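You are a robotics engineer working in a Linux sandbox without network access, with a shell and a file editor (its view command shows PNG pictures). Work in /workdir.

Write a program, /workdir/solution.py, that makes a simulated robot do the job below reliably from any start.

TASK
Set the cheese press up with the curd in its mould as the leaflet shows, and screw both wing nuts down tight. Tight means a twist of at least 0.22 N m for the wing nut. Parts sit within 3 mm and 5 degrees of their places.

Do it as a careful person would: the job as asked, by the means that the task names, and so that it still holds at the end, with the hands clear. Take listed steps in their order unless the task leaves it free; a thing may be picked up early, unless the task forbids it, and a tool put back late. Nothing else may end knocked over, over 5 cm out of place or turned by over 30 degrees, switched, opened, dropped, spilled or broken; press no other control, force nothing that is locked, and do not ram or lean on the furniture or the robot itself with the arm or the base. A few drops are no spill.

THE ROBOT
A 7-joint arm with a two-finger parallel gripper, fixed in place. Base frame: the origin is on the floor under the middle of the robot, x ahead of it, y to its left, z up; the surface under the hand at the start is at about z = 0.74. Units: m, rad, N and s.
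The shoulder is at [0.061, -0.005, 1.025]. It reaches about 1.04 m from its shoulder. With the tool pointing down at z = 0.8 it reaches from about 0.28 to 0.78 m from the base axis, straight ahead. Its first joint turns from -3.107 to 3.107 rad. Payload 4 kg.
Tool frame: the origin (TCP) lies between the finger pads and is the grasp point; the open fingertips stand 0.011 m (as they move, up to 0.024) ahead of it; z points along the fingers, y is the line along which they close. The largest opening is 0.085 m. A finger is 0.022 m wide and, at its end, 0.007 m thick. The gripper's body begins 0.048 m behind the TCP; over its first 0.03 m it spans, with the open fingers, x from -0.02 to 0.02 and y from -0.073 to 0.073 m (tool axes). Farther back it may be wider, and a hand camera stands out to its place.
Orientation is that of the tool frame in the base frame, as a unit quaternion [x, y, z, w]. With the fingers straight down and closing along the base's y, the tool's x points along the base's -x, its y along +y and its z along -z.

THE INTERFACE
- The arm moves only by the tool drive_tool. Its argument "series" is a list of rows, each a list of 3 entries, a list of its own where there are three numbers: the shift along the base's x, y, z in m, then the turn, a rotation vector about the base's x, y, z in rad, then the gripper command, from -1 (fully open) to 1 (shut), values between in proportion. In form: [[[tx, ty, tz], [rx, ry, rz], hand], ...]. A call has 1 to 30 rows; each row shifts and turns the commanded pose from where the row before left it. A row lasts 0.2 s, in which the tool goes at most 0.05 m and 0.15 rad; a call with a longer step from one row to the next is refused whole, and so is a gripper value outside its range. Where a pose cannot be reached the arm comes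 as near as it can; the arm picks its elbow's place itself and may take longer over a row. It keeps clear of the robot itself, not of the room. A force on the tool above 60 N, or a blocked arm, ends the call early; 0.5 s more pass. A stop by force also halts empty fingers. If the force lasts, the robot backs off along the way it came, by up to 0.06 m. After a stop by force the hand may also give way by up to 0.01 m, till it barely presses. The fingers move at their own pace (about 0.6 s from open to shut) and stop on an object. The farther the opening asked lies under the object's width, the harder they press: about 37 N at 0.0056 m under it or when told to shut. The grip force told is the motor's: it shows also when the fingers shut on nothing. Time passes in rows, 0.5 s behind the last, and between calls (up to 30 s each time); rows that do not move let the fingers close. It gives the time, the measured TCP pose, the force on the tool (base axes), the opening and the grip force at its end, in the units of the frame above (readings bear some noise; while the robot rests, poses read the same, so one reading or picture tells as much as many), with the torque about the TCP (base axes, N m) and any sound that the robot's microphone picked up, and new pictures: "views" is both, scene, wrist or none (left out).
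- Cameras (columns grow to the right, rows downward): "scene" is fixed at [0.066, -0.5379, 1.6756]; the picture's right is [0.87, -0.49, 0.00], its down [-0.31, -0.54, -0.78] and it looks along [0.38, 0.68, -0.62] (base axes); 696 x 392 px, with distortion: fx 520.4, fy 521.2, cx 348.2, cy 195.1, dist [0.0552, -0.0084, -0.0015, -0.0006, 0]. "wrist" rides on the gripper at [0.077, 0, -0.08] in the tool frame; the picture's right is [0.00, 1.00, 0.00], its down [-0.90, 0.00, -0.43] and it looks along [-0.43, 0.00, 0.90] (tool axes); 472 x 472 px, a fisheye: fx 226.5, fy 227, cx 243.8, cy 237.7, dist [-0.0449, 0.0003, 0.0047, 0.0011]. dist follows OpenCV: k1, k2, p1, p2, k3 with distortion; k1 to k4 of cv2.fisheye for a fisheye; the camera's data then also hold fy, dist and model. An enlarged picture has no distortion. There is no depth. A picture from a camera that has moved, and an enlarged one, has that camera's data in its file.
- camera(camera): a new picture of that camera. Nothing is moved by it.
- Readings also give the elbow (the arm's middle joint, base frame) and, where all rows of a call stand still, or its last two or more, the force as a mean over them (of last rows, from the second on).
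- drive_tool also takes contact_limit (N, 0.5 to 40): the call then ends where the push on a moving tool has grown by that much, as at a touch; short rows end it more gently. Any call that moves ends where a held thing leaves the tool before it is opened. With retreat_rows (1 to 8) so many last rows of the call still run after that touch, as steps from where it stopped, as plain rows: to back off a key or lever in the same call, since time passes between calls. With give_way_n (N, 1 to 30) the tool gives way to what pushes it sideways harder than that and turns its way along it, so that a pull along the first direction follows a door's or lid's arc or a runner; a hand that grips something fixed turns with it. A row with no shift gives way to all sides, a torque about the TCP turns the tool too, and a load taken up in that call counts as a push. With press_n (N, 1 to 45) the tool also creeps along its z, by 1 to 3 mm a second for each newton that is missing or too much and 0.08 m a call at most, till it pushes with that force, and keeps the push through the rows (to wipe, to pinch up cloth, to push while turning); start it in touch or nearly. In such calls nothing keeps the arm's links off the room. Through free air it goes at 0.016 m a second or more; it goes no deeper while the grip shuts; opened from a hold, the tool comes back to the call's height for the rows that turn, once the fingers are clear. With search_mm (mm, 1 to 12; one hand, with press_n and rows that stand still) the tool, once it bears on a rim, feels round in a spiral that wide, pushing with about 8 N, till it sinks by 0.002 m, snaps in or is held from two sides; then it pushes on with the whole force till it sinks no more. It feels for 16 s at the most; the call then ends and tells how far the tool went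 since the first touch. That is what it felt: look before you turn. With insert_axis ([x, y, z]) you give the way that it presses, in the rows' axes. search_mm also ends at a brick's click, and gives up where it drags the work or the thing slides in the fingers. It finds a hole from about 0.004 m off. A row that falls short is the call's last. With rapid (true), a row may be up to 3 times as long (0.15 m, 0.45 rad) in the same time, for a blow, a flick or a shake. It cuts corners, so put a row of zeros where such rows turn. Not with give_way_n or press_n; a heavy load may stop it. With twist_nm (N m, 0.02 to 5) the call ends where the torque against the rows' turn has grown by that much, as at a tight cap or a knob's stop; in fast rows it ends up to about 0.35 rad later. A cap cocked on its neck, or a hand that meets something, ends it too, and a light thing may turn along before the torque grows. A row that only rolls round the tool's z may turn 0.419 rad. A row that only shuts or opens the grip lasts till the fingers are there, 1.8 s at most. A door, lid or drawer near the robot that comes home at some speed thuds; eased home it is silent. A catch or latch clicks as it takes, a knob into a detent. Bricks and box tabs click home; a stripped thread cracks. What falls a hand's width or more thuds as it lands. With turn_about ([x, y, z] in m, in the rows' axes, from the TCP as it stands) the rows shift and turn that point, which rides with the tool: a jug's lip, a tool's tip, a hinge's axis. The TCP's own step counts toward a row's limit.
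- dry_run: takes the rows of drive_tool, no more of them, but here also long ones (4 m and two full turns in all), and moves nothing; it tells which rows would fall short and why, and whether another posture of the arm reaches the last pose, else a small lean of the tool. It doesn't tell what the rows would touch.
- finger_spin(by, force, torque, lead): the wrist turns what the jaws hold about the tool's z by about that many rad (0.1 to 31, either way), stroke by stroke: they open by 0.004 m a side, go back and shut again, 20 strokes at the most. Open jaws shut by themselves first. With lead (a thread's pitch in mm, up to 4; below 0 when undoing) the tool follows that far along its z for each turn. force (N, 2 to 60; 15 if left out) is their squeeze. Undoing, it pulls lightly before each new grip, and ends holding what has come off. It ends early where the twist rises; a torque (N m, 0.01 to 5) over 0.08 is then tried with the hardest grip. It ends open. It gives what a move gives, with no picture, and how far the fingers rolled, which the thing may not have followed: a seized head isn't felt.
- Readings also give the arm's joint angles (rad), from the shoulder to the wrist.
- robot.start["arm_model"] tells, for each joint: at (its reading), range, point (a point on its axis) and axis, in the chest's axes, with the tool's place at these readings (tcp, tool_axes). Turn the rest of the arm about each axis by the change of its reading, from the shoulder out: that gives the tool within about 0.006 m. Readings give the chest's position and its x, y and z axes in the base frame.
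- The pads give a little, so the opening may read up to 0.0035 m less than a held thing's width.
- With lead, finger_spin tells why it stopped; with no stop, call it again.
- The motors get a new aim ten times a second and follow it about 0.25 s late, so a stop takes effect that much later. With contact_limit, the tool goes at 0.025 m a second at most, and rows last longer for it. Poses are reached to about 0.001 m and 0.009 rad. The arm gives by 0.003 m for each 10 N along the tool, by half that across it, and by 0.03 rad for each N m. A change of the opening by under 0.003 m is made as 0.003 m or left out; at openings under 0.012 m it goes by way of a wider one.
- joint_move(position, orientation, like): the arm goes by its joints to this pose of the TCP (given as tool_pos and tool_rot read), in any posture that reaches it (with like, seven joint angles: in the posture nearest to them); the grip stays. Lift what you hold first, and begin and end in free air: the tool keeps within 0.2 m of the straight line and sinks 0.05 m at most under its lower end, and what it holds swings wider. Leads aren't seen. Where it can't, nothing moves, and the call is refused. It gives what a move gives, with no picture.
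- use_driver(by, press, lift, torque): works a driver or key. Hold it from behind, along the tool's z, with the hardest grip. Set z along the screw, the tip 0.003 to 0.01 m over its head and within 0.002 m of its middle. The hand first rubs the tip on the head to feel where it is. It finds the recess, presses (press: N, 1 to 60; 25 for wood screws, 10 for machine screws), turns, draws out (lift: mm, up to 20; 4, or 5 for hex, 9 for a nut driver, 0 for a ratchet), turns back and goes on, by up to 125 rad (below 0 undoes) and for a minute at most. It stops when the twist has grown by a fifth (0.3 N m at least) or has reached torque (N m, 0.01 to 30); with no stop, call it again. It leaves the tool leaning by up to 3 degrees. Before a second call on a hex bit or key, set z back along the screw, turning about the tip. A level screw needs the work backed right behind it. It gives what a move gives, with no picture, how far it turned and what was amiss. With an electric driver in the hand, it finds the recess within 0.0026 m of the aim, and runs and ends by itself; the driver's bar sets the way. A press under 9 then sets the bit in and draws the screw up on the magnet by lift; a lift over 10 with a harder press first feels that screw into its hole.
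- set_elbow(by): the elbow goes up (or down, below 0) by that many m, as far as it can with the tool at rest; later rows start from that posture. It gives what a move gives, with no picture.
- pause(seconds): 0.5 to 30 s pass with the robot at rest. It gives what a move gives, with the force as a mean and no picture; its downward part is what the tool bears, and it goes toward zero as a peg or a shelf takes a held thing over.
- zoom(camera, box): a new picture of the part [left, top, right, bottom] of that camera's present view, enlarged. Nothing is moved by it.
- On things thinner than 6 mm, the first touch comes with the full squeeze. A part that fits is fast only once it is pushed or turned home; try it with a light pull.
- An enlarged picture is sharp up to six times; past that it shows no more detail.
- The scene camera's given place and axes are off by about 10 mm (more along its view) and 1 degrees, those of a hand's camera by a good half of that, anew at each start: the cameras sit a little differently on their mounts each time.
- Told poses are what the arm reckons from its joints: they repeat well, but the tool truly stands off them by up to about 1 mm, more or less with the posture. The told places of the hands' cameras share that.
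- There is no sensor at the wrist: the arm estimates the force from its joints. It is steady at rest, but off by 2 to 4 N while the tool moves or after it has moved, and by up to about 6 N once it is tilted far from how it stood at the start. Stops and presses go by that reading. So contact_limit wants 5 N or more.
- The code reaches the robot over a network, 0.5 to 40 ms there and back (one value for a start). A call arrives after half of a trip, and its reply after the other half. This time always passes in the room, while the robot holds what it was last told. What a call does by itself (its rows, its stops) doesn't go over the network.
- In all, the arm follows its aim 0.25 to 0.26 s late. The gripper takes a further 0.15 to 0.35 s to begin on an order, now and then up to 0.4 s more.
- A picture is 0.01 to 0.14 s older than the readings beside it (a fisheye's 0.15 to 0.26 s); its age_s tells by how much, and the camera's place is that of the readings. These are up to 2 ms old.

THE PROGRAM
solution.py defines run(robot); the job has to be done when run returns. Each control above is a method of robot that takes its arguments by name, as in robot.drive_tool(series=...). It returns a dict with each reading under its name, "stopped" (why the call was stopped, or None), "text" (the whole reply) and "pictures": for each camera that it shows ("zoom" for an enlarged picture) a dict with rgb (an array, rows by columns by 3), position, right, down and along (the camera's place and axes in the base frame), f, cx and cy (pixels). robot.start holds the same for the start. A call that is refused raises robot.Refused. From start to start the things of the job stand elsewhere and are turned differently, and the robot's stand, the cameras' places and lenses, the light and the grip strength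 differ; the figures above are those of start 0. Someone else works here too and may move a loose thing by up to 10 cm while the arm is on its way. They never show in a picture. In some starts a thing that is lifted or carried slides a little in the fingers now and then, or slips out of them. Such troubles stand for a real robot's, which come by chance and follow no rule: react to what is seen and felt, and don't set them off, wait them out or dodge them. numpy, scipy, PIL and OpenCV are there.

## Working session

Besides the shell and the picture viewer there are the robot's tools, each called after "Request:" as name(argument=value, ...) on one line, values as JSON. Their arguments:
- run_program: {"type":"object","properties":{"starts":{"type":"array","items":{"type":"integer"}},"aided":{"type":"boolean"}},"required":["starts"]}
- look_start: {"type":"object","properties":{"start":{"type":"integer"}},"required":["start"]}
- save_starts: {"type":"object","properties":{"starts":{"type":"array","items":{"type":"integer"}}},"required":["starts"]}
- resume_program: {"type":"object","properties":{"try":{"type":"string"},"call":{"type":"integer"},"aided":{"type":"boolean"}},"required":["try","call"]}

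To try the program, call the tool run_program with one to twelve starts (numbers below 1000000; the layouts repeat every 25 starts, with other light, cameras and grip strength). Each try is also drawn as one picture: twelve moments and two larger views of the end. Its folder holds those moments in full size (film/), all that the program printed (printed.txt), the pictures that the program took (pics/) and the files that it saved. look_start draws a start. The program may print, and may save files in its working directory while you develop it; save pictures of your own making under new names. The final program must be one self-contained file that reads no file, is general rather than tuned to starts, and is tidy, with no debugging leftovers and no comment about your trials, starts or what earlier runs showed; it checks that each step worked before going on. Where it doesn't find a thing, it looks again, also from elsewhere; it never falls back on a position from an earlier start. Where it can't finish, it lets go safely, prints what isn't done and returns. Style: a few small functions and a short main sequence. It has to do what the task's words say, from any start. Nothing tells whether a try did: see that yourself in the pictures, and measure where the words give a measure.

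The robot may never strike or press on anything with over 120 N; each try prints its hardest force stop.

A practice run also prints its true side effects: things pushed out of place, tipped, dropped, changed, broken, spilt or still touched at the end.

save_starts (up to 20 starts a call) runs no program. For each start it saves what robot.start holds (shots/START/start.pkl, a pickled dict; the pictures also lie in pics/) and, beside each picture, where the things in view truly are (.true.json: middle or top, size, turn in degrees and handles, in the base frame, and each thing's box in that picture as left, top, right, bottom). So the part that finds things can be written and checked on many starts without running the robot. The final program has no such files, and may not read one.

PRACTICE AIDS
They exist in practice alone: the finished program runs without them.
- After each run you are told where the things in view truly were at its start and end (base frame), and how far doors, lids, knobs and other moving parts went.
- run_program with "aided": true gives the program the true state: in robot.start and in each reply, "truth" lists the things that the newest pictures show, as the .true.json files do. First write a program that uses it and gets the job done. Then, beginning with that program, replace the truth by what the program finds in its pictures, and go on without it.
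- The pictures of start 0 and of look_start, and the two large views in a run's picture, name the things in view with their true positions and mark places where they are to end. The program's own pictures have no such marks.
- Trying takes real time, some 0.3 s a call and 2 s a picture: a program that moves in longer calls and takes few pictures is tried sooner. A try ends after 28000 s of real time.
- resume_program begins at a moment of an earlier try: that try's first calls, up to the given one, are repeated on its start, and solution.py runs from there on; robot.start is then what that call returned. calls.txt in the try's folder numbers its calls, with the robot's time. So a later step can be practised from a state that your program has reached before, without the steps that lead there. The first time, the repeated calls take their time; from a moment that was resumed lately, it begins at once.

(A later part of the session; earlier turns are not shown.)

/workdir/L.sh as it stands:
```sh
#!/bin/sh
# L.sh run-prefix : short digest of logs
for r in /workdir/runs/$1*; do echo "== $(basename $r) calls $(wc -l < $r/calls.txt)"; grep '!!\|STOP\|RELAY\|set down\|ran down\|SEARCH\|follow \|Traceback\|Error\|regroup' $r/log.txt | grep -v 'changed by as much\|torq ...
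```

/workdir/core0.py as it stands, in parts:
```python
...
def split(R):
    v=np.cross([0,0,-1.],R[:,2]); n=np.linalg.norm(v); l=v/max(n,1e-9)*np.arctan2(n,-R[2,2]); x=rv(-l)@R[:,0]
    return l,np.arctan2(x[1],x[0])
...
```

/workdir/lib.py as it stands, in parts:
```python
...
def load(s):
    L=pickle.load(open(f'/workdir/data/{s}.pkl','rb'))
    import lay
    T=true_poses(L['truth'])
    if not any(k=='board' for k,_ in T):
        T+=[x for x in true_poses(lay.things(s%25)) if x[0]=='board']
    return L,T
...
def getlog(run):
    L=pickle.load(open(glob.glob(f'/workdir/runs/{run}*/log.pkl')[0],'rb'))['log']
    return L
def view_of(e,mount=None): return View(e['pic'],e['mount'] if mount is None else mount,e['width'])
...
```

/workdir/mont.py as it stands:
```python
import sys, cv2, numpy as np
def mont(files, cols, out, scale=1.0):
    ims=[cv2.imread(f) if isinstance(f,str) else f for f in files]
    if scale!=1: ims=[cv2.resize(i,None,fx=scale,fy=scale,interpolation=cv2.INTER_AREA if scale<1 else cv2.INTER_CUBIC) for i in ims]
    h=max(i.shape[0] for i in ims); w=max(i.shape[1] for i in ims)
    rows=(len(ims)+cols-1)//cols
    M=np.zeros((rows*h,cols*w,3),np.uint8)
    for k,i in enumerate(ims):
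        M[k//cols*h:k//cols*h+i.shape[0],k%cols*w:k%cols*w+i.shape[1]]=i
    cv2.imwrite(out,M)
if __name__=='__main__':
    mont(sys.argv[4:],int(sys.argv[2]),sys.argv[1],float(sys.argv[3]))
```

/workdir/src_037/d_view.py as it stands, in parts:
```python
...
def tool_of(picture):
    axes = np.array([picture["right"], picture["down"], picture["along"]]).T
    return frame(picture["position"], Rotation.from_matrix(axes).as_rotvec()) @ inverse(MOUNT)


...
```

Request:
run_program(starts=[50,29,31,32,33,34,35,36,37], aided=true)

```text
start 50: the program ran to its end; ended at 1291 s after 560 calls; force stops 0; side effects: none; picture: runs/038_start50/film.png
truly, at the start (base frame, m): press base middle [0.631, 0.327, 0.816], turned 69.0 degrees; whey dish middle [0.654, 0.563, 0.751], turned 24.0 degrees; cheese mould middle [0.532, 0.498, 0.77], turned 93.0 degrees; curd middle [0.531, 0.576, 0.759], turned 83.0 degrees; follower disc middle [0.663, 0.083, 0.758], turned -93.0 degrees; pusher block middle [0.747, 0.079, 0.758], turned 133.0 degrees; press bar middle [0.445, 0.359, 0.749], turned -131.0 degrees; thick washer middle [0.504, 0.229, 0.744], turned 14.0 degrees; thick washer middle [0.43, 0.23, 0.744], turned -140.0 degrees; wing nut middle [0.705, 0.149, 0.748], turned -6.0 degrees; wing nut middle [0.579, 0.174, 0.748], turned -180.0 degrees; curd board middle [0.433, 0.5, 0.744], turned 90.0 degrees
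truly, at the end (base frame, m): press base middle [0.631, 0.327, 0.816], turned 69.0 degrees; whey dish middle [0.631, 0.328, 0.773], turned -87.0 degrees; cheese mould middle [0.631, 0.328, 0.799], turned 83.0 degrees; follower disc middle [0.631, 0.328, 0.825], turned -40.0 degrees; pusher block middle [0.631, 0.328, 0.837], turned 7.0 degrees; press bar middle [0.631, 0.327, 0.864], turned -111.0 degrees; thick washer middle [0.604, 0.26, 0.877], turned 8.0 degrees; thick washer middle [0.657, 0.394, 0.877], turned 141.0 degrees; wing nut middle [0.657, 0.394, 0.892], turned 68.0 degrees; wing nut middle [0.604, 0.26, 0.892], turned -178.0 degrees; cheese press leaflet middle [0.851, 0.341, 0.873], turned -91.0 degrees; curd board middle [0.433, 0.5, 0.744], turned 90.0 degrees
truly, parts that move: blue mailer left inner wall turns from 90 (shut) to 0 (open) degrees: -0 at the start, -0 to -0 on the way, -0 at the end; blue mailer left wall top turns from 90 (shut) to 0 (open) degrees: -0 at the start, -0 to -0 on the way, -0 at the end
The press is set up and both wing nuts are tight.
cpu 167

start 29: the program ran to its end; ended at 1226 s after 531 calls; force stops 0; side effects: none; picture: runs/038_start29/film.png
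truly, at the start (base frame, m): press base middle [0.579, 0.312, 0.816], turned -69.0 degrees; whey dish middle [0.632, 0.601, 0.751], turned -8.0 degrees; cheese mould middle [0.544, 0.476, 0.77], turned 163.0 degrees; curd middle [0.474, 0.595, 0.759], turned 136.0 degrees; follower disc middle [0.689, 0.074, 0.758], turned -88.0 degrees; pusher block middle [0.711, 0.341, 0.758], turned 78.0 degrees; press bar middle [0.442, 0.281, 0.749], turned 98.0 degrees; thick washer middle [0.574, 0.1, 0.744], turned 103.0 degrees; thick washer middle [0.391, 0.151, 0.744], turned -32.0 degrees; wing nut middle [0.504, 0.132, 0.748], turned -24.0 degrees; wing nut middle [0.403, 0.076, 0.748], turned -104.0 degrees; tea towel middle [0.57, -0.107, 0.76], its own corners [[0.41, -0.119, 0.741], [0.56, -0.169, 0.741], [0.665, -0.022, 0.741], [0.613, -0.061, 0.768]], 20% lying open; blue mailer left inner wall middle [0.509, -0.303, 0.741], turned to -0.0 degrees (shut 90.0, open 0.0); blue mailer left wall top middle [0.509, -0.338, 0.741], turned to -0.0 degrees (shut 90.0, open 0.0); fudge box middle [0.685, -0.295, 0.75], turned -2.0 degrees; blue mailer left outer wall middle [0.509, -0.374, 0.741], turned to -0.0 degrees (shut 90.0, open 0.0)
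truly, at the end (base frame, m): press base middle [0.579, 0.312, 0.816], turned -69.0 degrees; whey dish middle [0.58, 0.312, 0.773], turned -34.0 degrees; cheese mould middle [0.58, 0.312, 0.799], turned 124.0 degrees; curd middle [0.582, 0.311, 0.788], turned -41.0 degrees; follower disc middle [0.58, 0.312, 0.825], turned -37.0 degrees; pusher block middle [0.58, 0.312, 0.837], turned 29.0 degrees; press bar middle [0.58, 0.312, 0.864], turned -69.0 degrees; thick washer middle [0.606, 0.245, 0.877], turned -177.0 degrees; thick washer middle [0.554, 0.379, 0.877], turned 154.0 degrees; wing nut middle [0.605, 0.245, 0.892], turned -180.0 degrees; wing nut middle [0.553, 0.379, 0.892], turned -163.0 degrees; curd board middle [0.433, 0.5, 0.744], turned 90.0 degrees; cheese press leaflet middle [0.847, 0.33, 0.873], turned -90.0 degrees
truly, parts that move: blue mailer left inner wall turns from 90 (shut) to 0 (open) degrees: -0 at the start, -0 to -0 on the way, -0 at the end; blue mailer left wall top turns from 90 (shut) to 0 (open) degrees: -0 at the start, -0 to -0 on the way, -0 at the end; blue mailer left outer wall turns from 90 (shut) to 0 (open) degrees: -0 at the start, -0 to -0 on the way, -0 at the end
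The press is set up and both wing nuts are tight.
cpu 147

start 31: the program ran to its end; ended at 1047 s after 519 calls; force stops 0; side effects: press nut0 on the floor; picture: runs/038_start31/film.png
truly, at the start (base frame, m): press base middle [0.558, 0.382, 0.816], turned 107.0 degrees; whey dish middle [0.606, 0.604, 0.751], turned 100.0 degrees; cheese mould middle [0.48, 0.562, 0.77], turned -99.0 degrees; curd middle [0.348, 0.541, 0.767], turned -94.0 degrees; follower disc middle [0.618, 0.197, 0.758], turned 86.0 degrees; pusher block middle [0.415, 0.138, 0.758], turned -146.0 degrees; press bar middle [0.413, 0.383, 0.749], turned 89.0 degrees; thick washer middle [0.519, 0.141, 0.744], turned -60.0 degrees; thick washer middle [0.758, 0.124, 0.744], turned 75.0 degrees; wing nut middle [0.34, 0.175, 0.748], turned -93.0 degrees; wing nut middle [0.348, 0.233, 0.748], turned -9.0 degrees; curd board middle [0.383, 0.55, 0.744], turned 90.0 degrees
truly, at the end (base frame, m): press base middle [0.558, 0.382, 0.816], turned 107.0 degrees; whey dish middle [0.559, 0.383, 0.773], turned 42.0 degrees; cheese mould middle [0.559, 0.382, 0.799], turned -1.0 degrees; follower disc middle [0.559, 0.383, 0.825], turned -167.0 degrees; pusher block middle [0.559, 0.383, 0.837], turned 84.0 degrees; press bar middle [0.558, 0.383, 0.864], turned 107.0 degrees; thick washer middle [0.579, 0.314, 0.877], turned -43.0 degrees; thick washer middle [0.538, 0.452, 0.877], turned 125.0 degrees; wing nut middle [0.579, 0.313, 0.892], turned 173.0 degrees; tea towel middle [0.519, -0.057, 0.76], its own corners [[0.36, -0.069, 0.741], [0.51, -0.119, 0.741], [0.615, 0.028, 0.741], [0.563, -0.011, 0.768]], 20% lying open
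the nut has left the fingers; trying again
the nut is not where it was; trying again
no nut is to be seen; trying again
no nut is to be seen; trying again
no nut is to be seen; trying again
no nut is to be seen; trying again
no nut is to be seen; trying again
no nut is to be seen; trying again
Stopped: the same step failed again and again. Not done: nut.
cpu 136

start 32: the program ran to its end; ended at 1213 s after 537 calls; force stops 0; side effects: none; picture: runs/038_start32/film.png
truly, at the start (base frame, m): press base middle [0.585, 0.269, 0.816], turned -87.0 degrees; whey dish middle [0.595, 0.48, 0.751], turned -101.0 degrees; cheese mould middle [0.455, 0.545, 0.77], turned -12.0 degrees; curd middle [0.439, 0.459, 0.764], turned 48.0 degrees; follower disc middle [0.608, 0.076, 0.758], turned -169.0 degrees; pusher block middle [0.632, -0.007, 0.758], turned -140.0 degrees; press bar middle [0.398, 0.298, 0.749], turned -61.0 degrees; thick washer middle [0.433, 0.094, 0.744], turned -145.0 degrees; thick washer middle [0.454, 0.036, 0.744], turned -26.0 degrees; wing nut middle [0.495, 0.121, 0.748], turned -165.0 degrees; wing nut middle [0.535, 0.044, 0.748], turned -70.0 degrees; curd board middle [0.383, 0.45, 0.744], turned 90.0 degrees; cheese press leaflet middle [0.789, 0.268, 0.873], turned -89.0 degrees
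truly, at the end (base frame, m): press base middle [0.585, 0.269, 0.816], turned -87.0 degrees; whey dish middle [0.584, 0.268, 0.773], turned -159.0 degrees; cheese mould middle [0.585, 0.269, 0.799], turned 112.0 degrees; follower disc middle [0.585, 0.268, 0.825], turned 103.0 degrees; pusher block middle [0.586, 0.268, 0.837], turned -92.0 degrees; press bar middle [0.585, 0.268, 0.864], turned -87.0 degrees; thick washer middle [0.588, 0.196, 0.877], turned -143.0 degrees; thick washer middle [0.582, 0.34, 0.877], turned -23.0 degrees; wing nut middle [0.588, 0.197, 0.892], turned 178.0 degrees; wing nut middle [0.582, 0.341, 0.892], turned -170.0 degrees; cheese press leaflet middle [0.789, 0.268, 0.873], turned -89.0 degrees; curd board middle [0.383, 0.45, 0.744], turned 90.0 degrees
truly, parts that move: blue mailer left inner wall turns from 90 (shut) to 0 (open) degrees: -0 at the start, -0 to -0 on the way, -0 at the end; blue mailer left lid wing turns from 90 (shut) to 0 (open) degrees: 0 at the start, 0 to 0 on the way, 0 at the end
The press is set up and both wing nuts are tight.
cpu 154

start 33: the program ran to its end; ended at 1103 s after 511 calls; force stops 0; side effects: none; picture: runs/038_start33/film.png
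truly, at the start (base frame, m): press base middle [0.629, 0.418, 0.816], turned -90.0 degrees; whey dish middle [0.662, 0.644, 0.751], turned -176.0 degrees; cheese mould middle [0.479, 0.49, 0.77], turned -66.0 degrees; curd middle [0.469, 0.589, 0.767], turned -167.0 degrees; follower disc middle [0.647, 0.252, 0.758], turned -131.0 degrees; pusher block middle [0.488, 0.283, 0.758], turned -168.0 degrees; press bar middle [0.401, 0.429, 0.749], turned -88.0 degrees; thick washer middle [0.77, 0.165, 0.744], turned 17.0 degrees; thick washer middle [0.489, 0.342, 0.744], turned -102.0 degrees; wing nut middle [0.571, 0.263, 0.748], turned 83.0 degrees; wing nut middle [0.431, 0.223, 0.748], turned 9.0 degrees; tea towel middle [0.57, -0.007, 0.76], its own corners [[0.41, -0.019, 0.741], [0.56, -0.069, 0.741], [0.665, 0.078, 0.741], [0.613, 0.039, 0.768]], 20% lying open
truly, at the end (base frame, m): press base middle [0.629, 0.418, 0.816], turned -90.0 degrees; whey dish middle [0.628, 0.418, 0.773], turned 153.0 degrees; cheese mould middle [0.628, 0.418, 0.799], turned 24.0 degrees; follower disc middle [0.628, 0.418, 0.825], turned -72.0 degrees; pusher block middle [0.628, 0.419, 0.837], turned -139.0 degrees; press bar middle [0.628, 0.418, 0.864], turned -90.0 degrees; thick washer middle [0.629, 0.489, 0.877], turned 18.0 degrees; thick washer middle [0.629, 0.346, 0.877], turned -102.0 degrees; wing nut middle [0.628, 0.346, 0.892], turned 170.0 degrees; wing nut middle [0.629, 0.49, 0.892], turned 48.0 degrees; cheese press leaflet middle [0.847, 0.43, 0.873], turned -90.0 degrees; curd board middle [0.446, 0.606, 0.744], turned 80.0 degrees
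truly, parts that move: blue mailer left inner wall turns from 90 (shut) to 0 (open) degrees: -0 at the start, -0 to -0 on the way, -0 at the end
The press is set up and both wing nuts are tight.
cpu 109

start 34: the program ran to its end; ended at 583 s after 302 calls; force stops 0; side effects: none; picture: runs/038_start34/film.png
truly, at the start (base frame, m): press base middle [0.312, -0.576, 0.816], turned 180.0 degrees; whey dish middle [0.487, -0.667, 0.751], turned 179.0 degrees; cheese mould middle [0.399, -0.45, 0.77], turned 157.0 degrees; curd middle [0.468, -0.545, 0.759], turned -112.0 degrees; follower disc middle [0.251, -0.702, 0.758], turned 98.0 degrees; pusher block middle [0.319, -0.464, 0.758], turned 21.0 degrees; press bar middle [0.579, -0.478, 0.749], turned 94.0 degrees; thick washer middle [0.174, -0.577, 0.744], turned -161.0 degrees; thick washer middle [0.295, -0.405, 0.744], turned 2.0 degrees; wing nut middle [0.065, -0.481, 0.748], turned 145.0 degrees; wing nut middle [0.071, -0.384, 0.748], turned -19.0 degrees; tea towel middle [-0.107, -0.569, 0.76], its own corners [[-0.119, -0.41, 0.741], [-0.169, -0.56, 0.741], [-0.022, -0.665, 0.741], [-0.061, -0.613, 0.768]], 20% lying open
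truly, at the end (base frame, m): press base middle [0.312, -0.576, 0.816], turned 180.0 degrees; whey dish middle [0.313, -0.577, 0.773], turned 118.0 degrees; cheese mould middle [0.314, -0.577, 0.799], turned 126.0 degrees; follower disc middle [0.313, -0.576, 0.825], turned -173.0 degrees; pusher block middle [0.313, -0.576, 0.837], turned 140.0 degrees; press bar middle [0.579, -0.478, 0.749], turned 94.0 degrees; thick washer middle [0.174, -0.577, 0.744], turned -161.0 degrees; thick washer middle [0.295, -0.405, 0.744], turned 2.0 degrees; wing nut middle [0.065, -0.481, 0.748], turned 145.0 degrees; wing nut middle [0.071, -0.384, 0.748], turned -19.0 degrees; curd board middle [0.5, -0.433, 0.744], turned 0.0 degrees
the dish has left the fingers; trying again
the arm stopped: stopped in row 4: the force on the tool changed by as much as was asked; the commanded pose now lies on the row's line, as far along as the tool got; trying again
the arm stopped: stopped in row 4: the force on the tool changed by as much as was asked; the commanded pose now lies on the row's line, as far along as the tool got; trying again
the arm stopped: stopped in row 17: the force on the tool changed by as much as was asked; the commanded pose now lies on the row's line, as far along as the tool got; trying again
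the arm stopped: stopped in row 5: the force on the tool changed by as much as was asked; the commanded pose now lies on the row's line, as far along as the tool got; trying again
the arm stopped: stopped in row 17: the force on the tool changed by as much as was asked; the commanded pose now lies on the row's line, as far along as the tool got; trying again
the arm stopped: stopped in row 3: the force on the tool changed by as much as was asked; the commanded pose now lies on the row's line, as far along as the tool got; trying again
the arm stopped: stopped in row 2: the force on the tool changed by as much as was asked; the commanded pose now lies on the row's line, as far along as the tool got; trying again
there is no room to take the bar; trying again
Stopped: the same step failed again and again. Not done: bar, washer, washer, nut, nut.
cpu 84

start 35: the program ran to its end; ended at 415 s after 233 calls; force stops 0; side effects: none; picture: runs/038_start35/film.png
truly, at the start (base frame, m): press base middle [0.539, 0.27, 0.816], turned -91.0 degrees; whey dish middle [0.591, 0.49, 0.751], turned -98.0 degrees; cheese mould middle [0.476, 0.492, 0.77], turned -81.0 degrees; curd middle [0.338, 0.495, 0.763], turned 134.0 degrees; follower disc middle [0.59, 0.111, 0.758], turned 83.0 degrees; pusher block middle [0.625, 0.035, 0.758], turned -53.0 degrees; press bar middle [0.388, 0.258, 0.749], turned -90.0 degrees; thick washer middle [0.437, 0.361, 0.744], turned -17.0 degrees; thick washer middle [0.563, 0.022, 0.744], turned -10.0 degrees; wing nut middle [0.408, 0.051, 0.748], turned 88.0 degrees; wing nut middle [0.482, 0.111, 0.748], turned 65.0 degrees; tea towel middle [0.519, -0.157, 0.76], its own corners [[0.36, -0.169, 0.741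], [0.51, -0.219, 0.741], [0.615, -0.072, 0.741], [0.563, -0.111, 0.768]], 20% lying open
truly, at the end (base frame, m): press base middle [0.539, 0.27, 0.816], turned -91.0 degrees; whey dish middle [0.54, 0.271, 0.773], turned -159.0 degrees; cheese mould middle [0.541, 0.272, 0.799], turned -25.0 degrees; curd middle [0.541, 0.274, 0.834], turned 104.0 degrees; follower disc middle [0.59, 0.111, 0.758], turned 83.0 degrees; pusher block middle [0.625, 0.035, 0.758], turned -53.0 degrees; press bar middle [0.388, 0.258, 0.749], turned -90.0 degrees; thick washer middle [0.437, 0.361, 0.744], turned -17.0 degrees; thick washer middle [0.563, 0.022, 0.744], turned -10.0 degrees; wing nut middle [0.408, 0.051, 0.748], turned 88.0 degrees; wing nut middle [0.482, 0.111, 0.748], turned 65.0 degrees; tea towel middle [0.519, -0.157, 0.76], its own corners [[0.36, -0.169, 0.741], [0.51, -0.219, 0.741], [0.615, -0.072, 0.741], [0.563, -0.111, 0.768]], 20% lying open; cheese press leaflet middle [0.778, 0.207, 0.873], turned -87.0 degrees
the curd is not on the press; trying again
no curd is to be seen; trying again
no curd is to be seen; trying again
no curd is to be seen; trying again
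no curd is to be seen; trying again
no curd is to be seen; trying again
no curd is to be seen; trying again
no curd is to be seen; trying again
Stopped: the same step failed again and again. Not done: curd, follower, pusher, bar, washer, washer, nut, nut.
cpu 81

start 36: the program ran to its end; ended at 1451 s after 722 calls; force stops 0; side effects: none; picture: runs/038_start36/film.png
truly, at the start (base frame, m): press base middle [0.576, 0.364, 0.816], turned -18.0 degrees; whey dish middle [0.61, 0.615, 0.751], turned -41.0 degrees; cheese mould middle [0.457, 0.581, 0.77], turned -88.0 degrees; curd middle [0.396, 0.44, 0.765], turned 41.0 degrees; follower disc middle [0.604, 0.106, 0.758], turned 95.0 degrees; pusher block middle [0.537, 0.137, 0.758], turned 98.0 degrees; press bar middle [0.392, 0.273, 0.749], turned -98.0 degrees; thick washer middle [0.522, 0.5, 0.744], turned -40.0 degrees; thick washer middle [0.469, 0.188, 0.744], turned 156.0 degrees; wing nut middle [0.667, 0.183, 0.748], turned -87.0 degrees; wing nut middle [0.381, 0.121, 0.748], turned -124.0 degrees; tea towel middle [0.519, -0.057, 0.76], its own corners [[0.36, -0.069, 0.741], [0.51, -0.119, 0.741], [0.615, 0.028, 0.741], [0.563, -0.011, 0.768]], 20% lying open; curd board middle [0.367, 0.484, 0.744], turned 89.0 degrees
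truly, at the end (base frame, m): press base middle [0.576, 0.364, 0.816], turned -18.0 degrees; whey dish middle [0.575, 0.365, 0.773], turned -14.0 degrees; cheese mould middle [0.575, 0.366, 0.799], turned -120.0 degrees; follower disc middle [0.575, 0.366, 0.825], turned -117.0 degrees; pusher block middle [0.575, 0.365, 0.837], turned 95.0 degrees; press bar middle [0.575, 0.364, 0.864], turned -18.0 degrees; thick washer middle [0.644, 0.342, 0.877], turned 8.0 degrees; thick washer middle [0.508, 0.387, 0.877], turned 49.0 degrees; wing nut middle [0.644, 0.341, 0.892], turned 164.0 degrees; tea towel middle [0.519, -0.057, 0.76], its own corners [[0.36, -0.069, 0.741], [0.51, -0.119, 0.741], [0.615, 0.028, 0.741], [0.563, -0.011, 0.768]], 20% lying open
truly, parts that move: blue mailer left inner wall turns from 90 (shut) to 0 (open) degrees: -0 at the start, -0 to -0 on the way, -0 at the end; blue mailer left wall top turns from 90 (shut) to 0 (open) degrees: -0 at the start, -0 to -0 on the way, -0 at the end; blue mailer left back ear turns from 90 (shut) to 0 (open) degrees: 0 at the start, 0 to 0 on the way, 0 at the end
the washer has left the fingers; trying again
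the nut has left the fingers; trying again
the nut has left the fingers; trying again
the nut is not where it was; trying again
the nut has left the fingers; trying again
the press was not where it had been; trying again
no nut is to be seen; trying again
the nut is not where it was; trying again
the nut is not where it was; trying again
the nut is not where it was; trying again
the nut is not where it was; trying again
no nut is to be seen; trying again
no nut is to be seen; trying again
no nut is to be seen; trying again
Stopped: the same step failed again and again. Not done: nut.
cpu 188

start 37: the program ran to its end; ended at 1151 s after 519 calls; force stops 0; side effects: none; picture: runs/038_start37/film.png
truly, at the start (base frame, m): press base middle [0.552, 0.41, 0.816], turned 168.0 degrees; whey dish middle [0.617, 0.569, 0.751], turned 6.0 degrees; cheese mould middle [0.491, 0.614, 0.77], turned -123.0 degrees; curd middle [0.335, 0.585, 0.763], turned 159.0 degrees; follower disc middle [0.586, 0.225, 0.758], turned -87.0 degrees; pusher block middle [0.361, 0.187, 0.758], turned 55.0 degrees; press bar middle [0.408, 0.36, 0.749], turned 85.0 degrees; thick washer middle [0.646, 0.234, 0.744], turned -26.0 degrees; thick washer middle [0.463, 0.194, 0.744], turned -40.0 degrees; wing nut middle [0.707, 0.139, 0.748], turned 11.0 degrees; wing nut middle [0.466, 0.119, 0.748], turned -138.0 degrees; curd board middle [0.383, 0.55, 0.744], turned 90.0 degrees
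truly, at the end (base frame, m): press base middle [0.552, 0.41, 0.816], turned 168.0 degrees; whey dish middle [0.551, 0.411, 0.773], turned 84.0 degrees; cheese mould middle [0.551, 0.411, 0.799], turned -150.0 degrees; follower disc middle [0.552, 0.411, 0.825], turned -112.0 degrees; pusher block middle [0.553, 0.411, 0.837], turned 73.0 degrees; press bar middle [0.553, 0.411, 0.864], turned -12.0 degrees; thick washer middle [0.623, 0.396, 0.877], turned -8.0 degrees; thick washer middle [0.481, 0.425, 0.877], turned -142.0 degrees; wing nut middle [0.622, 0.395, 0.892], turned 176.0 degrees; wing nut middle [0.481, 0.424, 0.892], turned -162.0 degrees; curd board middle [0.383, 0.55, 0.744], turned 90.0 degrees; cheese press leaflet middle [0.793, 0.405, 0.873], turned -91.0 degrees
The press is set up and both wing nuts are tight.
cpu 118
```

```bash
cd /workdir && W=200 ./L.sh 038
```

```text
== 038_start29 calls 531
113    STOP  row 1: the held thing left the tool[1.4, 0.2, 1.2] [-0.12, 0.15, 0.16]
402    STOP  row 2: the held thing left the tool[-0.2, 1.5, -0.4] [-0.33, -0.04, -0.01]
404    STOP  row 2: the held thing left the tool[-0.1, 0.5, 1.7] [-0.33, -0.02, 0.03]
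406   ran down True
411   RELAY [44.3 28.1 74.9]
432 set down
522    STOP  row 2: the held thing left the tool[-1.1, 1.0, -0.6] [-0.23, -0.08, -0.06]
524    STOP  row 5: the held thing left the tool[-0.2, 0.3, -0.3] [-0.13, -0.02, 0.02]
526   ran down True
== 038_start31 calls 519
310    SEARCH
414    STOP  row 5: the held thing left the tool[-0.6, 0.9, 0.7] [-0.1, -0.01, -0.11]
416   ran down True
421   RELAY [41.3 38.5 74.9]
438    STOP  row 19: the held thing left the tool[0.5, -0.4, 0.6] [0.07, 0.0, -0.05]
440 !! check_hold the nut has left the fingers 0.17  [([0.722, 0.535, 0.017], 118), ([0.579, 0.313, 0.892], 0)]
447 !! sight the nut is not where it was 0.17 nut 0.00 nut 0.00 [([0.709, 0.537, 0.008], 90), ([0.579, 0.313, 0.892], 0)]
459 !! choose no nut is to be seen 0.17 nut 0.15 [([0.709, 0.537, 0.008], 90), ([0.579, 0.313, 0.892], 0)]
471 !! choose no nut is to be seen 0.17 nut 0.16 [([0.709, 0.537, 0.008], 90), ([0.579, 0.313, 0.892], 0)]
483 !! choose no nut is to be seen 0.17 nut 0.15 [([0.709, 0.537, 0.008], 90), ([0.579, 0.313, 0.892], 0)]
495 !! choose no nut is to be seen 0.17 nut 0.15 [([0.709, 0.537, 0.008], 90), ([0.579, 0.313, 0.892], 0)]
507 !! choose no nut is to be seen 0.17 nut 0.12 [([0.709, 0.537, 0.008], 90), ([0.579, 0.313, 0.892], 0)]
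519 !! choose no nut is to be seen 0.17 nut 0.13 [([0.709, 0.537, 0.008], 90), ([0.579, 0.313, 0.892], 0)]
== 038_start32 calls 537
121    STOP  row 1: the held thing left the tool[0.8, -0.1, -1.2] [0.01, 0.21, 0.26]
407    STOP  row 5: the held thing left the tool[0.2, 2.1, -1.5] [-0.3, -0.04, 0.18]
409   ran down True
414   RELAY [39.9 29.8 74.9]
435 set down
528    STOP  row 2: the held thing left the tool[0.0, 0.1, -0.8] [-0.06, -0.12, 0.11]
530    STOP  row 4: the held thing left the tool[1.4, 0.7, -0.5] [0.0, 0.1, 0.17]
532   ran down True
== 038_start33 calls 511
399    STOP  row 2: the held thing left the tool[-0.1, -0.5, -0.3] [-0.11, -0.04, 0.0]
401    STOP  row 3: the held thing left the tool[1.1, -1.0, 1.1] [0.0, 0.17, 0.12]
403   ran down True
441    SEARCH
504    STOP  row 2: the held thing left the tool[0.9, -1.2, 0.8] [0.38, 0.21, 0.23]
506   ran down True
== 038_start34 calls 302
 51 !! check_hold the dish has left the fingers 0.03  [([0.572, -0.677, 0.751], 0)]
302 !! take there is no room to take the bar 0.74  [([0.579, -0.478, 0.749], 0)]
== 038_start35 calls 233
148 !! inspect the curd is not on the press 0.21  [([0.541, 0.274, 0.834], 23)]
161 !! choose no curd is to be seen 0.21 curd 0.13 [([0.541, 0.274, 0.834], 23)]
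173 !! choose no curd is to be seen 0.21 curd 0.12 [([0.541, 0.274, 0.834], 23)]
185 !! choose no curd is to be seen 0.21 curd 0.16 [([0.541, 0.274, 0.834], 23)]
197 !! choose no curd is to be seen 0.21 curd 0.12 [([0.541, 0.274, 0.834], 23)]
209 !! choose no curd is to be seen 0.21 curd 0.21 [([0.541, 0.274, 0.834], 23)]
221 !! choose no curd is to be seen 0.21 curd 0.11 [([0.541, 0.274, 0.834], 23)]
233 !! choose no curd is to be seen 0.21 curd 0.25 [([0.541, 0.274, 0.834], 23)]
== 038_start36 calls 722
261    STOP  row 6: the held thing left the tool[-1.0, 0.5, -1.1] [0.06, -0.21, 0.0]
263 !! check_hold the washer has left the fingers 0.05  [([0.521, 0.501, 0.744], 0), ([0.469, 0.188, 0.744], 0)]
352    STOP  row 6: the held thing left the tool[-2.4, 1.2, -0.6] [0.0, -0.18, -0.08]
354 !! check_hold the nut has left the fingers 0.06  [([0.697, 0.169, 0.748], 90), ([0.381, 0.121, 0.748], 90)]
354   RELAY [45.6 58.1 74.9]
383 set down
400    STOP  row 8: the held thing left the tool[-0.5, 0.9, 0.5] [-0.07, -0.15, 0.11]
402 !! check_hold the nut has left the fingers -0.00  [([0.632, 0.421, 0.754], 49), ([0.381, 0.121, 0.748], 90)]
409 !! sight the nut is not where it was -0.00 nut 0.00 nut 0.19 [([0.632, 0.421, 0.754], 49), ([0.381, 0.121, 0.748], 90)]
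434    STOP  row 6: the held thing left the tool[-0.9, 0.7, 1.0] [-0.17, -0.1, -0.11]
436 !! check_hold the nut has left the fingers 0.04  [([0.632, 0.421, 0.754], 49), ([0.402, 0.392, 0.748], 90)]
474   follow 0.38 base 0.20 err [-0.6  0.6 -0.4] tilt 0/0
474 !! line_up the press was not where it had been 0.68  []
492    SEARCH
553    STOP  row 2: the held thing left the tool[-0.9, 0.1, -1.3] [-0.13, -0.18, -0.02]
555    STOP  row 4: the held thing left the tool[-0.1, -2.3, 0.0] [-0.2, 0.13, 0.11]
557   ran down True
574 !! choose no nut is to be seen 0.73 nut 0.20 [([0.632, 0.421, 0.754], 49), ([0.644, 0.341, 0.892], 0)]
603 !! sight the nut is not where it was 0.73 nut 0.00 nut 0.03 [([0.632, 0.421, 0.754], 49), ([0.644, 0.341, 0.892], 0)]
634 !! sight the nut is not where it was 0.73 nut 0.00 nut 0.09 [([0.632, 0.421, 0.754], 49), ([0.644, 0.341, 0.892], 0)]
665 !! sight the nut is not where it was 0.73 nut 0.00 nut 0.05 [([0.632, 0.421, 0.754], 49), ([0.644, 0.341, 0.892], 0)]
685 !! sight the nut is not where it was 0.73 nut 0.00 nut 0.16 [([0.632, 0.421, 0.754], 49), ([0.644, 0.341, 0.892], 0)]
698 !! choose no nut is to be seen 0.73 nut 0.16 [([0.632, 0.421, 0.754], 49), ([0.644, 0.341, 0.892], 0)]
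710 !! choose no nut is to be seen 0.73 nut 0.20 [([0.632, 0.421, 0.754], 49), ([0.644, 0.341, 0.892], 0)]
722 !! choose no nut is to be seen 0.73 nut 0.20 [([0.632, 0.421, 0.754], 49), ([0.644, 0.341, 0.892], 0)]
== 038_start37 calls 517
309    SEARCH
406    STOP  row 5: the held thing left the tool[-0.9, -1.7, 1.1] [-0.05, -0.1, -0.16]
408   ran down True
447    SEARCH
510    STOP  row 5: the held thing left the tool[0.2, 0.1, 1.8] [-0.15, 0.1, -0.42]
512   ran down True
== 038_start50 calls 560
310   RELAY [44.5 35.8 74.9]
332 set down
422    STOP  row 2: the held thing left the tool[-1.4, 0.6, 0.9] [-0.1, -0.17, 0.1]
426   ran down True
431   RELAY [53.1 49.9 74.9]
452 set down
555   ran down True
```

```bash
cd /workdir && cat > slips.py <<'E'
from lib import *
import re
for f in sorted(glob.glob('runs/%s*/log.txt'%(sys.argv[1] if len(sys.argv)>1 else '0'))):
    d=os.path.dirname(f); lines=open(f).read().split('\n'); L=None
    if not os.path.exists(d+'/calls.txt'): continue
    times={int(l.split()[0]):float(l.split()[1]) for l in open(d+'/calls.txt') if l.split()[0].isdigit()}
    for i,l in enumerate(lines):
        m=re.match(r' *(\d+) !! check_hold the (\w+) (has left|is not in)',l)
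        if m:
            n=int(m[1]); L=L or pickle.load(open(d+'/log.pkl','rb'))['log']
            took=[x for x in lines[:i] if ' took ' in x]; n0=int(took[-1].split()[0]) if took else 0
            try:
                e=[x for x in L if x['n']==n][0]; e0=[x for x in L if x['n']==n0][0]
            except IndexError: continue
            T,T0=tool_of(e['pic']),tool_of(e0['pic'])
            row=re.search(r'row (\d+): the held',lines[i-1]); 
            print(d[5:],m[2],'calls %d-%d'%(n0,n),'row',row and row[1],'dt %.1f'%(times.get(n-2,0)-times.get(n0,0)),'from',T0[:3,3],'at',T[:3,3],l[l.index('[('):][:90] if '[(' in l else '')
E
python3 slips.py | grep -v ' curd ' | grep -v '^023'; grep -h ' hold ' runs/03[78]*/log.txt | python3 -c "
import sys,re,numpy as np
n=0
for l in sys.stdin:
    v=[np.array(x.split(),float) for x in re.findall(r'\[([^\]]*)\]',l)]
    if np.linalg.norm(v[0])>2.5: print(l.strip())
" | head -30
```

```text
029_start52 bar calls 218-291 row 5 dt 126.0 from [0.35 0.32 0.77] at [0.54 0.3  1.07] [([0.567, 0.232, 0.753], 15)]
037_start54 dish calls 53-56 row 5 dt 1.6 from [0.63 0.54 0.77] at [0.63 0.55 0.89] [([0.632, 0.592, 0.751], 0)]
037_start54 pusher calls 210-213 row 6 dt 2.0 from [0.71 0.34 0.78] at [0.71 0.34 0.95] [([0.713, 0.347, 0.758], 0)]
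037_start55 bar calls 191-222 row None dt 49.7 from [0.45 0.18 0.78] at [0.47 0.26 0.77] [([0.541, 0.214, 0.749], 0)]
037_start55 bar calls 241-244 row 8 dt 2.5 from [0.54 0.21 0.77] at [0.54 0.21 0.99] [([0.543, 0.221, 0.749], 0)]
037_start78 dish calls 51-54 row 8 dt 2.3 from [0.67 0.52 0.77] at [0.67 0.52 0.96] [([0.608, 0.479, 0.751], 0)]
038_start31 nut calls 436-440 row 19 dt 6.7 from [0.34 0.18 0.76] at [0.4  0.35 0.99] [([0.722, 0.535, 0.017], 118), ([0.579, 0.313, 0.892], 0)]
038_start36 washer calls 260-263 row 6 dt 1.8 from [0.52 0.5  0.77] at [0.52 0.5  0.91] [([0.521, 0.501, 0.744], 0), ([0.469, 0.188, 0.744], 0)]
038_start36 nut calls 351-354 row 6 dt 2.1 from [0.66 0.18 0.77] at [0.66 0.18 0.93] [([0.697, 0.169, 0.748], 90), ([0.381, 0.121, 0.748], 90)]
038_start36 nut calls 399-402 row 8 dt 2.5 from [0.46 0.57 0.76] at [0.46 0.57 0.98] [([0.632, 0.421, 0.754], 49), ([0.381, 0.121, 0.748], 90)]
038_start36 nut calls 425-436 row 6 dt 22.6 from [0.38 0.12 0.76] at [0.4  0.41 1.07] [([0.632, 0.421, 0.754], 49), ([0.402, 0.392, 0.748], 90)]
328   hold 0.69 slid [-2.6 -0.   0.5] [-0.2  0.   0.2] err [-0.6  0.8 -0.1] tilt 0/1
99   hold 0.79 slid [-1.8  1.   3.1] [-0.7  1.7 -0.6] err [-0.3  0.2 -2.1] tilt 2/1
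144   hold 0.68 slid [0.1 0.4 4.4] [-0.2  1.8  0.1] err [ 1.5 -1.1  2.5] tilt 2/3
184   hold 0.71 slid [-0.9  0.2  8.8] [-0.1  0.9 -0. ] err [-0.5  0.3 -0.6] tilt 1/1
505   hold 0.63 slid [0.  0.1 3.9] [-0.2  0.1  0.1] err [ 0.7 -1.3  2.1] tilt 0/3
109   hold 0.78 slid [ 1.2  0.1 11.7] [ 0.1 -0.7 -0. ] err [-0.1 -0.1 -0.5] tilt 1/1
250   hold 0.84 slid [-0.2  0.   2.5] [ 0.1 -0.7 -0.1] err [ 0.4 -0.3  0.1] tilt 1/0
136   hold 0.62 slid [ 3.1 -0.1  0.9] [-0.3  8.4  0. ] err [-0.   1.1 -1.8] tilt 9/1
51   hold 0.71 slid [-2.6  0.1 -1.4] [ 0.2 -0.4 -0. ] err [ 0.7 -0.1 -0.2] tilt 0/0
91   hold 0.79 slid [1.4 0.1 2.2] [-0.1  1.8  0. ] err [-0.3  1.7 -1. ] tilt 2/0
88   hold 0.79 slid [ 0.3 -0.   3. ] [-0.3  1.  -0. ] err [ 1.3 -0.6  1.6] tilt 1/1
```

```bash
cd /workdir && awk '$1>=100 && $1<=150' runs/038_start35/log.txt | sed 's/drive_tool stopped in//; s/; the commanded pose[^[]*//' | cut -c1-200; awk '$1>=225' runs/038_start34/log.txt | sed 's/drive_tool stopped in//; s/; the commanded pose[^[]*//; s/the force on the tool changed by as much as was asked/F/g' | cut -c1-150; grep -h 'moved' runs/03[78]*/log.txt | awk '{for(i=1;i<=NF;i++) if($i=="moved" && $(i+1)>8) print}' | cut -c1-120; python3 - <<'E'
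from lib import *
L=getlog('038_start35'); print([(e['n'],e['stack'][-1]) for e in L if 100<e['n']<152])
E
```

```text
100   seat 0.88 [ 0.2 -0.8 -0. ] tilt 0.2 err [-0.2 -0.1 -0. ] tilt 0/0 press err [-0.5  0.4 -0. ] tilt 0/0
100 choose curd  err [-1.2  1.1 -3.5] tilt 1/11
101   plan curd price 5.53 take 9/-136
104   sight curd 0.72 moved 8.4 err [ 0.1 -1.9  4.1] tilt 3/11
104   plan curd price 5.53 take 9/-132
108   sight curd 0.57 moved 8.6 err [-1.3  0.9 -3.6] tilt 2/11
108   plan curd price 5.53 take 10/-135
111   sight curd 0.52 moved 0.2 err [-1.4  0.9 -3.7] tilt 2/11
128   gentle 44.50 45.20 [False, False] [1.6, 1.6, 1.6, 1.8, 0.9, 1.4, 1.5, 1.7, 1.3, 1.5]
130   hold 0.40 slid [-1.6 -0.4 -1. ] [-0.1  0.2  0. ] err [-0.9  0.  -3.8] tilt 2/12
130   took w 45.2 g 1.5 [ 0.9  0.8 -0.2  1.6  0.   0.6 -2.3]
135   hold 0.33 slid [-0.3  0.2 -0.3] [ 0.4  0.4 -0.1] err [-0.8  0.8 -2.9] tilt 1/11
135   line 0.78 [   0.3   -1.5 -174.2] [ 0.7  0.3 -0. ]
139   hold 0.38 slid [-0.1  0.  -0.1] [ 0.1  0.1 -0. ] err [-0.8  1.2 -3.5] tilt 0/10
139   line 0.74 [  0.3   0.2 -68.8] [-0.2  0.2 -0. ]
141    STOP  row 12: the force on the tool changed by as much as was asked[1.4, 1.1, 2.1] [0.02, 0.18, 0.13]
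143   put 11/-136 [ 0.4  0.6 -0.   1.5 -0.2  0.9 -2.2]
148 !! inspect the curd is not on the press 0.21  [([0.541, 0.274, 0.834], 23)]
227   seat 0.74 [ 0.4  0.1 -0.4] tilt 0.5 err [-0.7 -0.1 -0.4] tilt 1/0 press err [-0.6  0.3 -0. ] tilt 0/0
227 choose bar  err [-0.7  0.6 -0.3] tilt 0/0
228   plan bar price 44.71 take 0/-43
231   sight bar 0.87 moved 0.6 err [-1.3  0.5 -0. ] tilt 0/0
231   plan bar price 44.42 take 0/-43
235   sight bar 0.78 moved 0.4 err [-1.   0.7 -0.1] tilt 0/0
236    STOP  row 4: F[-4.4, 0.5, 1.2] [-0.07, -0.33, 0.1]
236 !! take the arm stopped: stopped in row 4: F[]
236 choose bar  err [-1.   0.7 -0.1] tilt 0/0
237   plan bar price 45.43 take 0/137
242   sight bar 0.87 moved 0.5 err [-1.2  0.3 -0.2] tilt 0/0
242   plan bar price 45.06 take 0/137
246   sight bar 0.77 moved 0.6 err [-1.4 -0.3 -0.3] tilt 0/0
247    STOP  row 4: F[-4.2, 0.8, -0.2] [-0.11, -0.44, 0.05]
247 !! take the arm stopped: stopped in row 4: F[]
247 choose bar  err [-1.4 -0.3 -0.3] tilt 0/0
248   plan bar price 49.35 take 0/-43
253   sight bar 0.87 moved 0.8 err [-1.2  0.5 -0.1] tilt 0/0
253   plan bar price 49.39 take 0/-43
255    STOP  row 17: F[-4.3, -0.9, 0.0] [0.03, -0.48, -0.02]
255 !! take the arm stopped: stopped in row 17: F[]
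255 choose bar  err [-1.2  0.5 -0.1] tilt 0/0
256   plan bar price 50.12 take 0/137
261   sight bar 0.86 moved 0.4 err [-1.1  0.1 -0.3] tilt 0/0
261   plan bar price 50.19 take 0/137
265   sight bar 0.81 moved 0.7 err [-1.2 -0.6 -0.3] tilt 0/0
266    STOP  row 5: F[-3.1, -0.7, -0.8] [0.0, -0.31, 0.04]
266 !! take the arm stopped: stopped in row 5: F[]
266 choose bar  err [-1.2 -0.6 -0.3] tilt 0/0
267   plan bar price 54.51 take 0/-43
272   sight bar 0.85 moved 1.1 err [-1.5  0.4 -0.1] tilt 0/0
272   plan bar price 54.19 take 0/-43
274    STOP  row 17: F[-3.4, -2.4, -1.0] [0.15, -0.3, 0.02]
274 !! take the arm stopped: stopped in row 17: F[]
274 choose bar  err [-1.5  0.4 -0.1] tilt 0/0
275   plan bar price 54.93 take 0/137
280   sight bar 0.85 moved 0.6 err [-1.1  0.1 -0.4] tilt 0/0
280   plan bar price 55.13 take 0/137
284   sight bar 0.73 moved 0.6 err [-1.2 -0.5 -0.2] tilt 0/0
285    STOP  row 3: F[-2.1, -1.2, 0.3] [0.12, -0.3, 0.14]
285 !! take the arm stopped: stopped in row 3: F[]
285 choose bar  err [-1.2 -0.5 -0.2] tilt 0/0
286   plan bar price 59.53 take 0/-43
291   sight bar 0.87 moved 0.9 err [-1.2  0.4 -0.1] tilt 0/0
291   plan bar price 59.45 take 0/-43
295   sight bar 0.77 moved 0.5 err [-1.   0.9  0.1] tilt 0/0
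296    STOP  row 2: F[-5.6, 0.5, 0.0] [-0.21, -0.74, 0.12]
296 !! take the arm stopped: stopped in row 2: F[]
296 choose bar  err [-1.   0.9  0.1] tilt 0/0
297   plan bar price 60.46 take 0/137
302   sight bar 0.84 moved 0.8 err [-1.1  0.2 -0.4] tilt 0/0
302   plan bar price 60.09 take 0/137
302 !! take there is no room to take the bar 0.74  [([0.579, -0.478, 0.749], 0)]
 58   sight dish 0.00 dish 0.78 moved 59.8 err [-0.8 -0.2  0.4] tilt 0/0
104   sight curd 0.96 moved 11.2 err [-0.4 -0.3 -0.3] tilt 0/0
 80   sight mould 0.00 mould 0.82 moved 70.6 err [-0.2  0.1 -0.4] tilt 0/0
 61   sight dish 0.72 moved 10.9 err [-0.3 -0.5  0. ] tilt 0/0
229   sight bar 0.00 bar 0.90 moved 85.3 err [ 1.  -0.4 -0.3] tilt 0/0
248   sight bar 0.77 moved 8.6 err [ 0.1 -0.2 -0.1] tilt 0/0
 61   sight dish 0.00 dish 0.80 moved 130.1 err [ 0.7 -0.2 -0.1] tilt 0/0
111   sight curd 0.00 curd 0.86 moved 101.8 err [ 1.2  0.9 -0.9] tilt 2/0
 58   sight dish 0.00 dish 0.83 moved 86.3 err [-0.5  0.8  0.3] tilt 0/0
104   sight curd 0.72 moved 8.4 err [ 0.1 -1.9  4.1] tilt 3/11
108   sight curd 0.57 moved 8.6 err [-1.3  0.9 -3.6] tilt 2/11
270   sight washer 0.00 washer 0.90 moved 17.6 err [-13.2 -11.5  -0. ] tilt 0/0
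362   sight nut 0.03 nut 0.63 moved 27.1 err [-0.5  0.   0.7] tilt 90/90
442   sight nut 0.13 nut 0.66 moved 25.0 err [-0.9 -0.4  0.7] tilt 90/90
592   sight nut 0.00 nut 0.22 moved 36.0 err [ -60.5 -341.8 -143.3] tilt 90/0
623   sight nut 0.00 nut 0.21 moved 35.5 err [ -60.3 -341.5 -143.3] tilt 90/0
654   sight nut 0.00 nut 0.23 moved 35.3 err [ -60.5 -341.7 -143.2] tilt 90/0
[(104, 'sight curd'), (108, 'sight curd'), (111, 'sight curd'), (130, 'check_hold'), (135, 'line_up curd'), (139, 'line_up curd'), (145, 'inspect curd'), (148, 'inspect curd')]
```

```bash
cd /workdir && grep ' plan ' runs/038*/log.txt | awk '$(NF-2)>9' | grep -v 'start34.*bar' | cut -c6-90 | awk '!s[$1 $3]++' | head -20; S=0.7 python3 ov2.py 3 038_start35:104 038_start35:108 038_start35:111 038_start35:139 038_start35:145 038_start35:148
```

```text
038_start31/log.txt:278   plan washer price 37.79 take 40/50
038_start31/log.txt:281   plan washer price 37.90 take 40/44
038_start36/log.txt:362   plan nut price 57.10 take 8/-136
038_start36/log.txt:365   plan nut price 57.14 take 8/-136
038_start50/log.txt:432   plan nut price 36.75 take 8/71
038_start50/log.txt:435   plan nut price 36.87 take 8/71
```

View /workdir/pics/m.png

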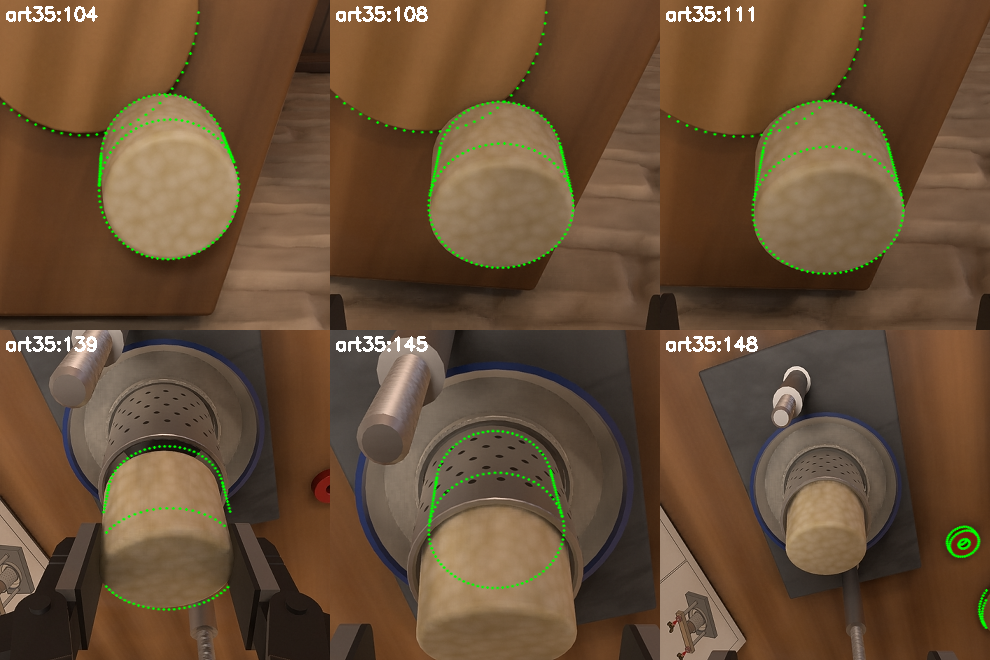

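```bash
cd /workdir && cat > t7.py <<'E'
from lib import *
ims=[]
for r,ns in (('038_start36',(474,574)),('038_start31',(459,)),('037_start55',(38,))):
  L=getlog(r)
  for n in ns:
    E=[e for e in L if e['n']<=n and e['pic']['f']>300]
    E=E[-4:-2] if n>100 else E[1:3]
    for e in E[:2 if r[-2:]=='36' and n==574 else 1]:
        v=view_of(e); r_,g,b=np.moveaxis(v.tone,2,0)
        y=(g-b)-(r_-g); red=(r_-g)-(g-b)
        ims+= [cv2.resize(v.raw['rgb'][...,::-1],(380,380)),cv2.resize(np.clip(np.dstack([0*y,y*500,red*300]),0,255).astype(np.uint8),(380,380))]
mont(ims,4,'pics/m.png')
E
python3 t7.py
```

```text
(no output)
```

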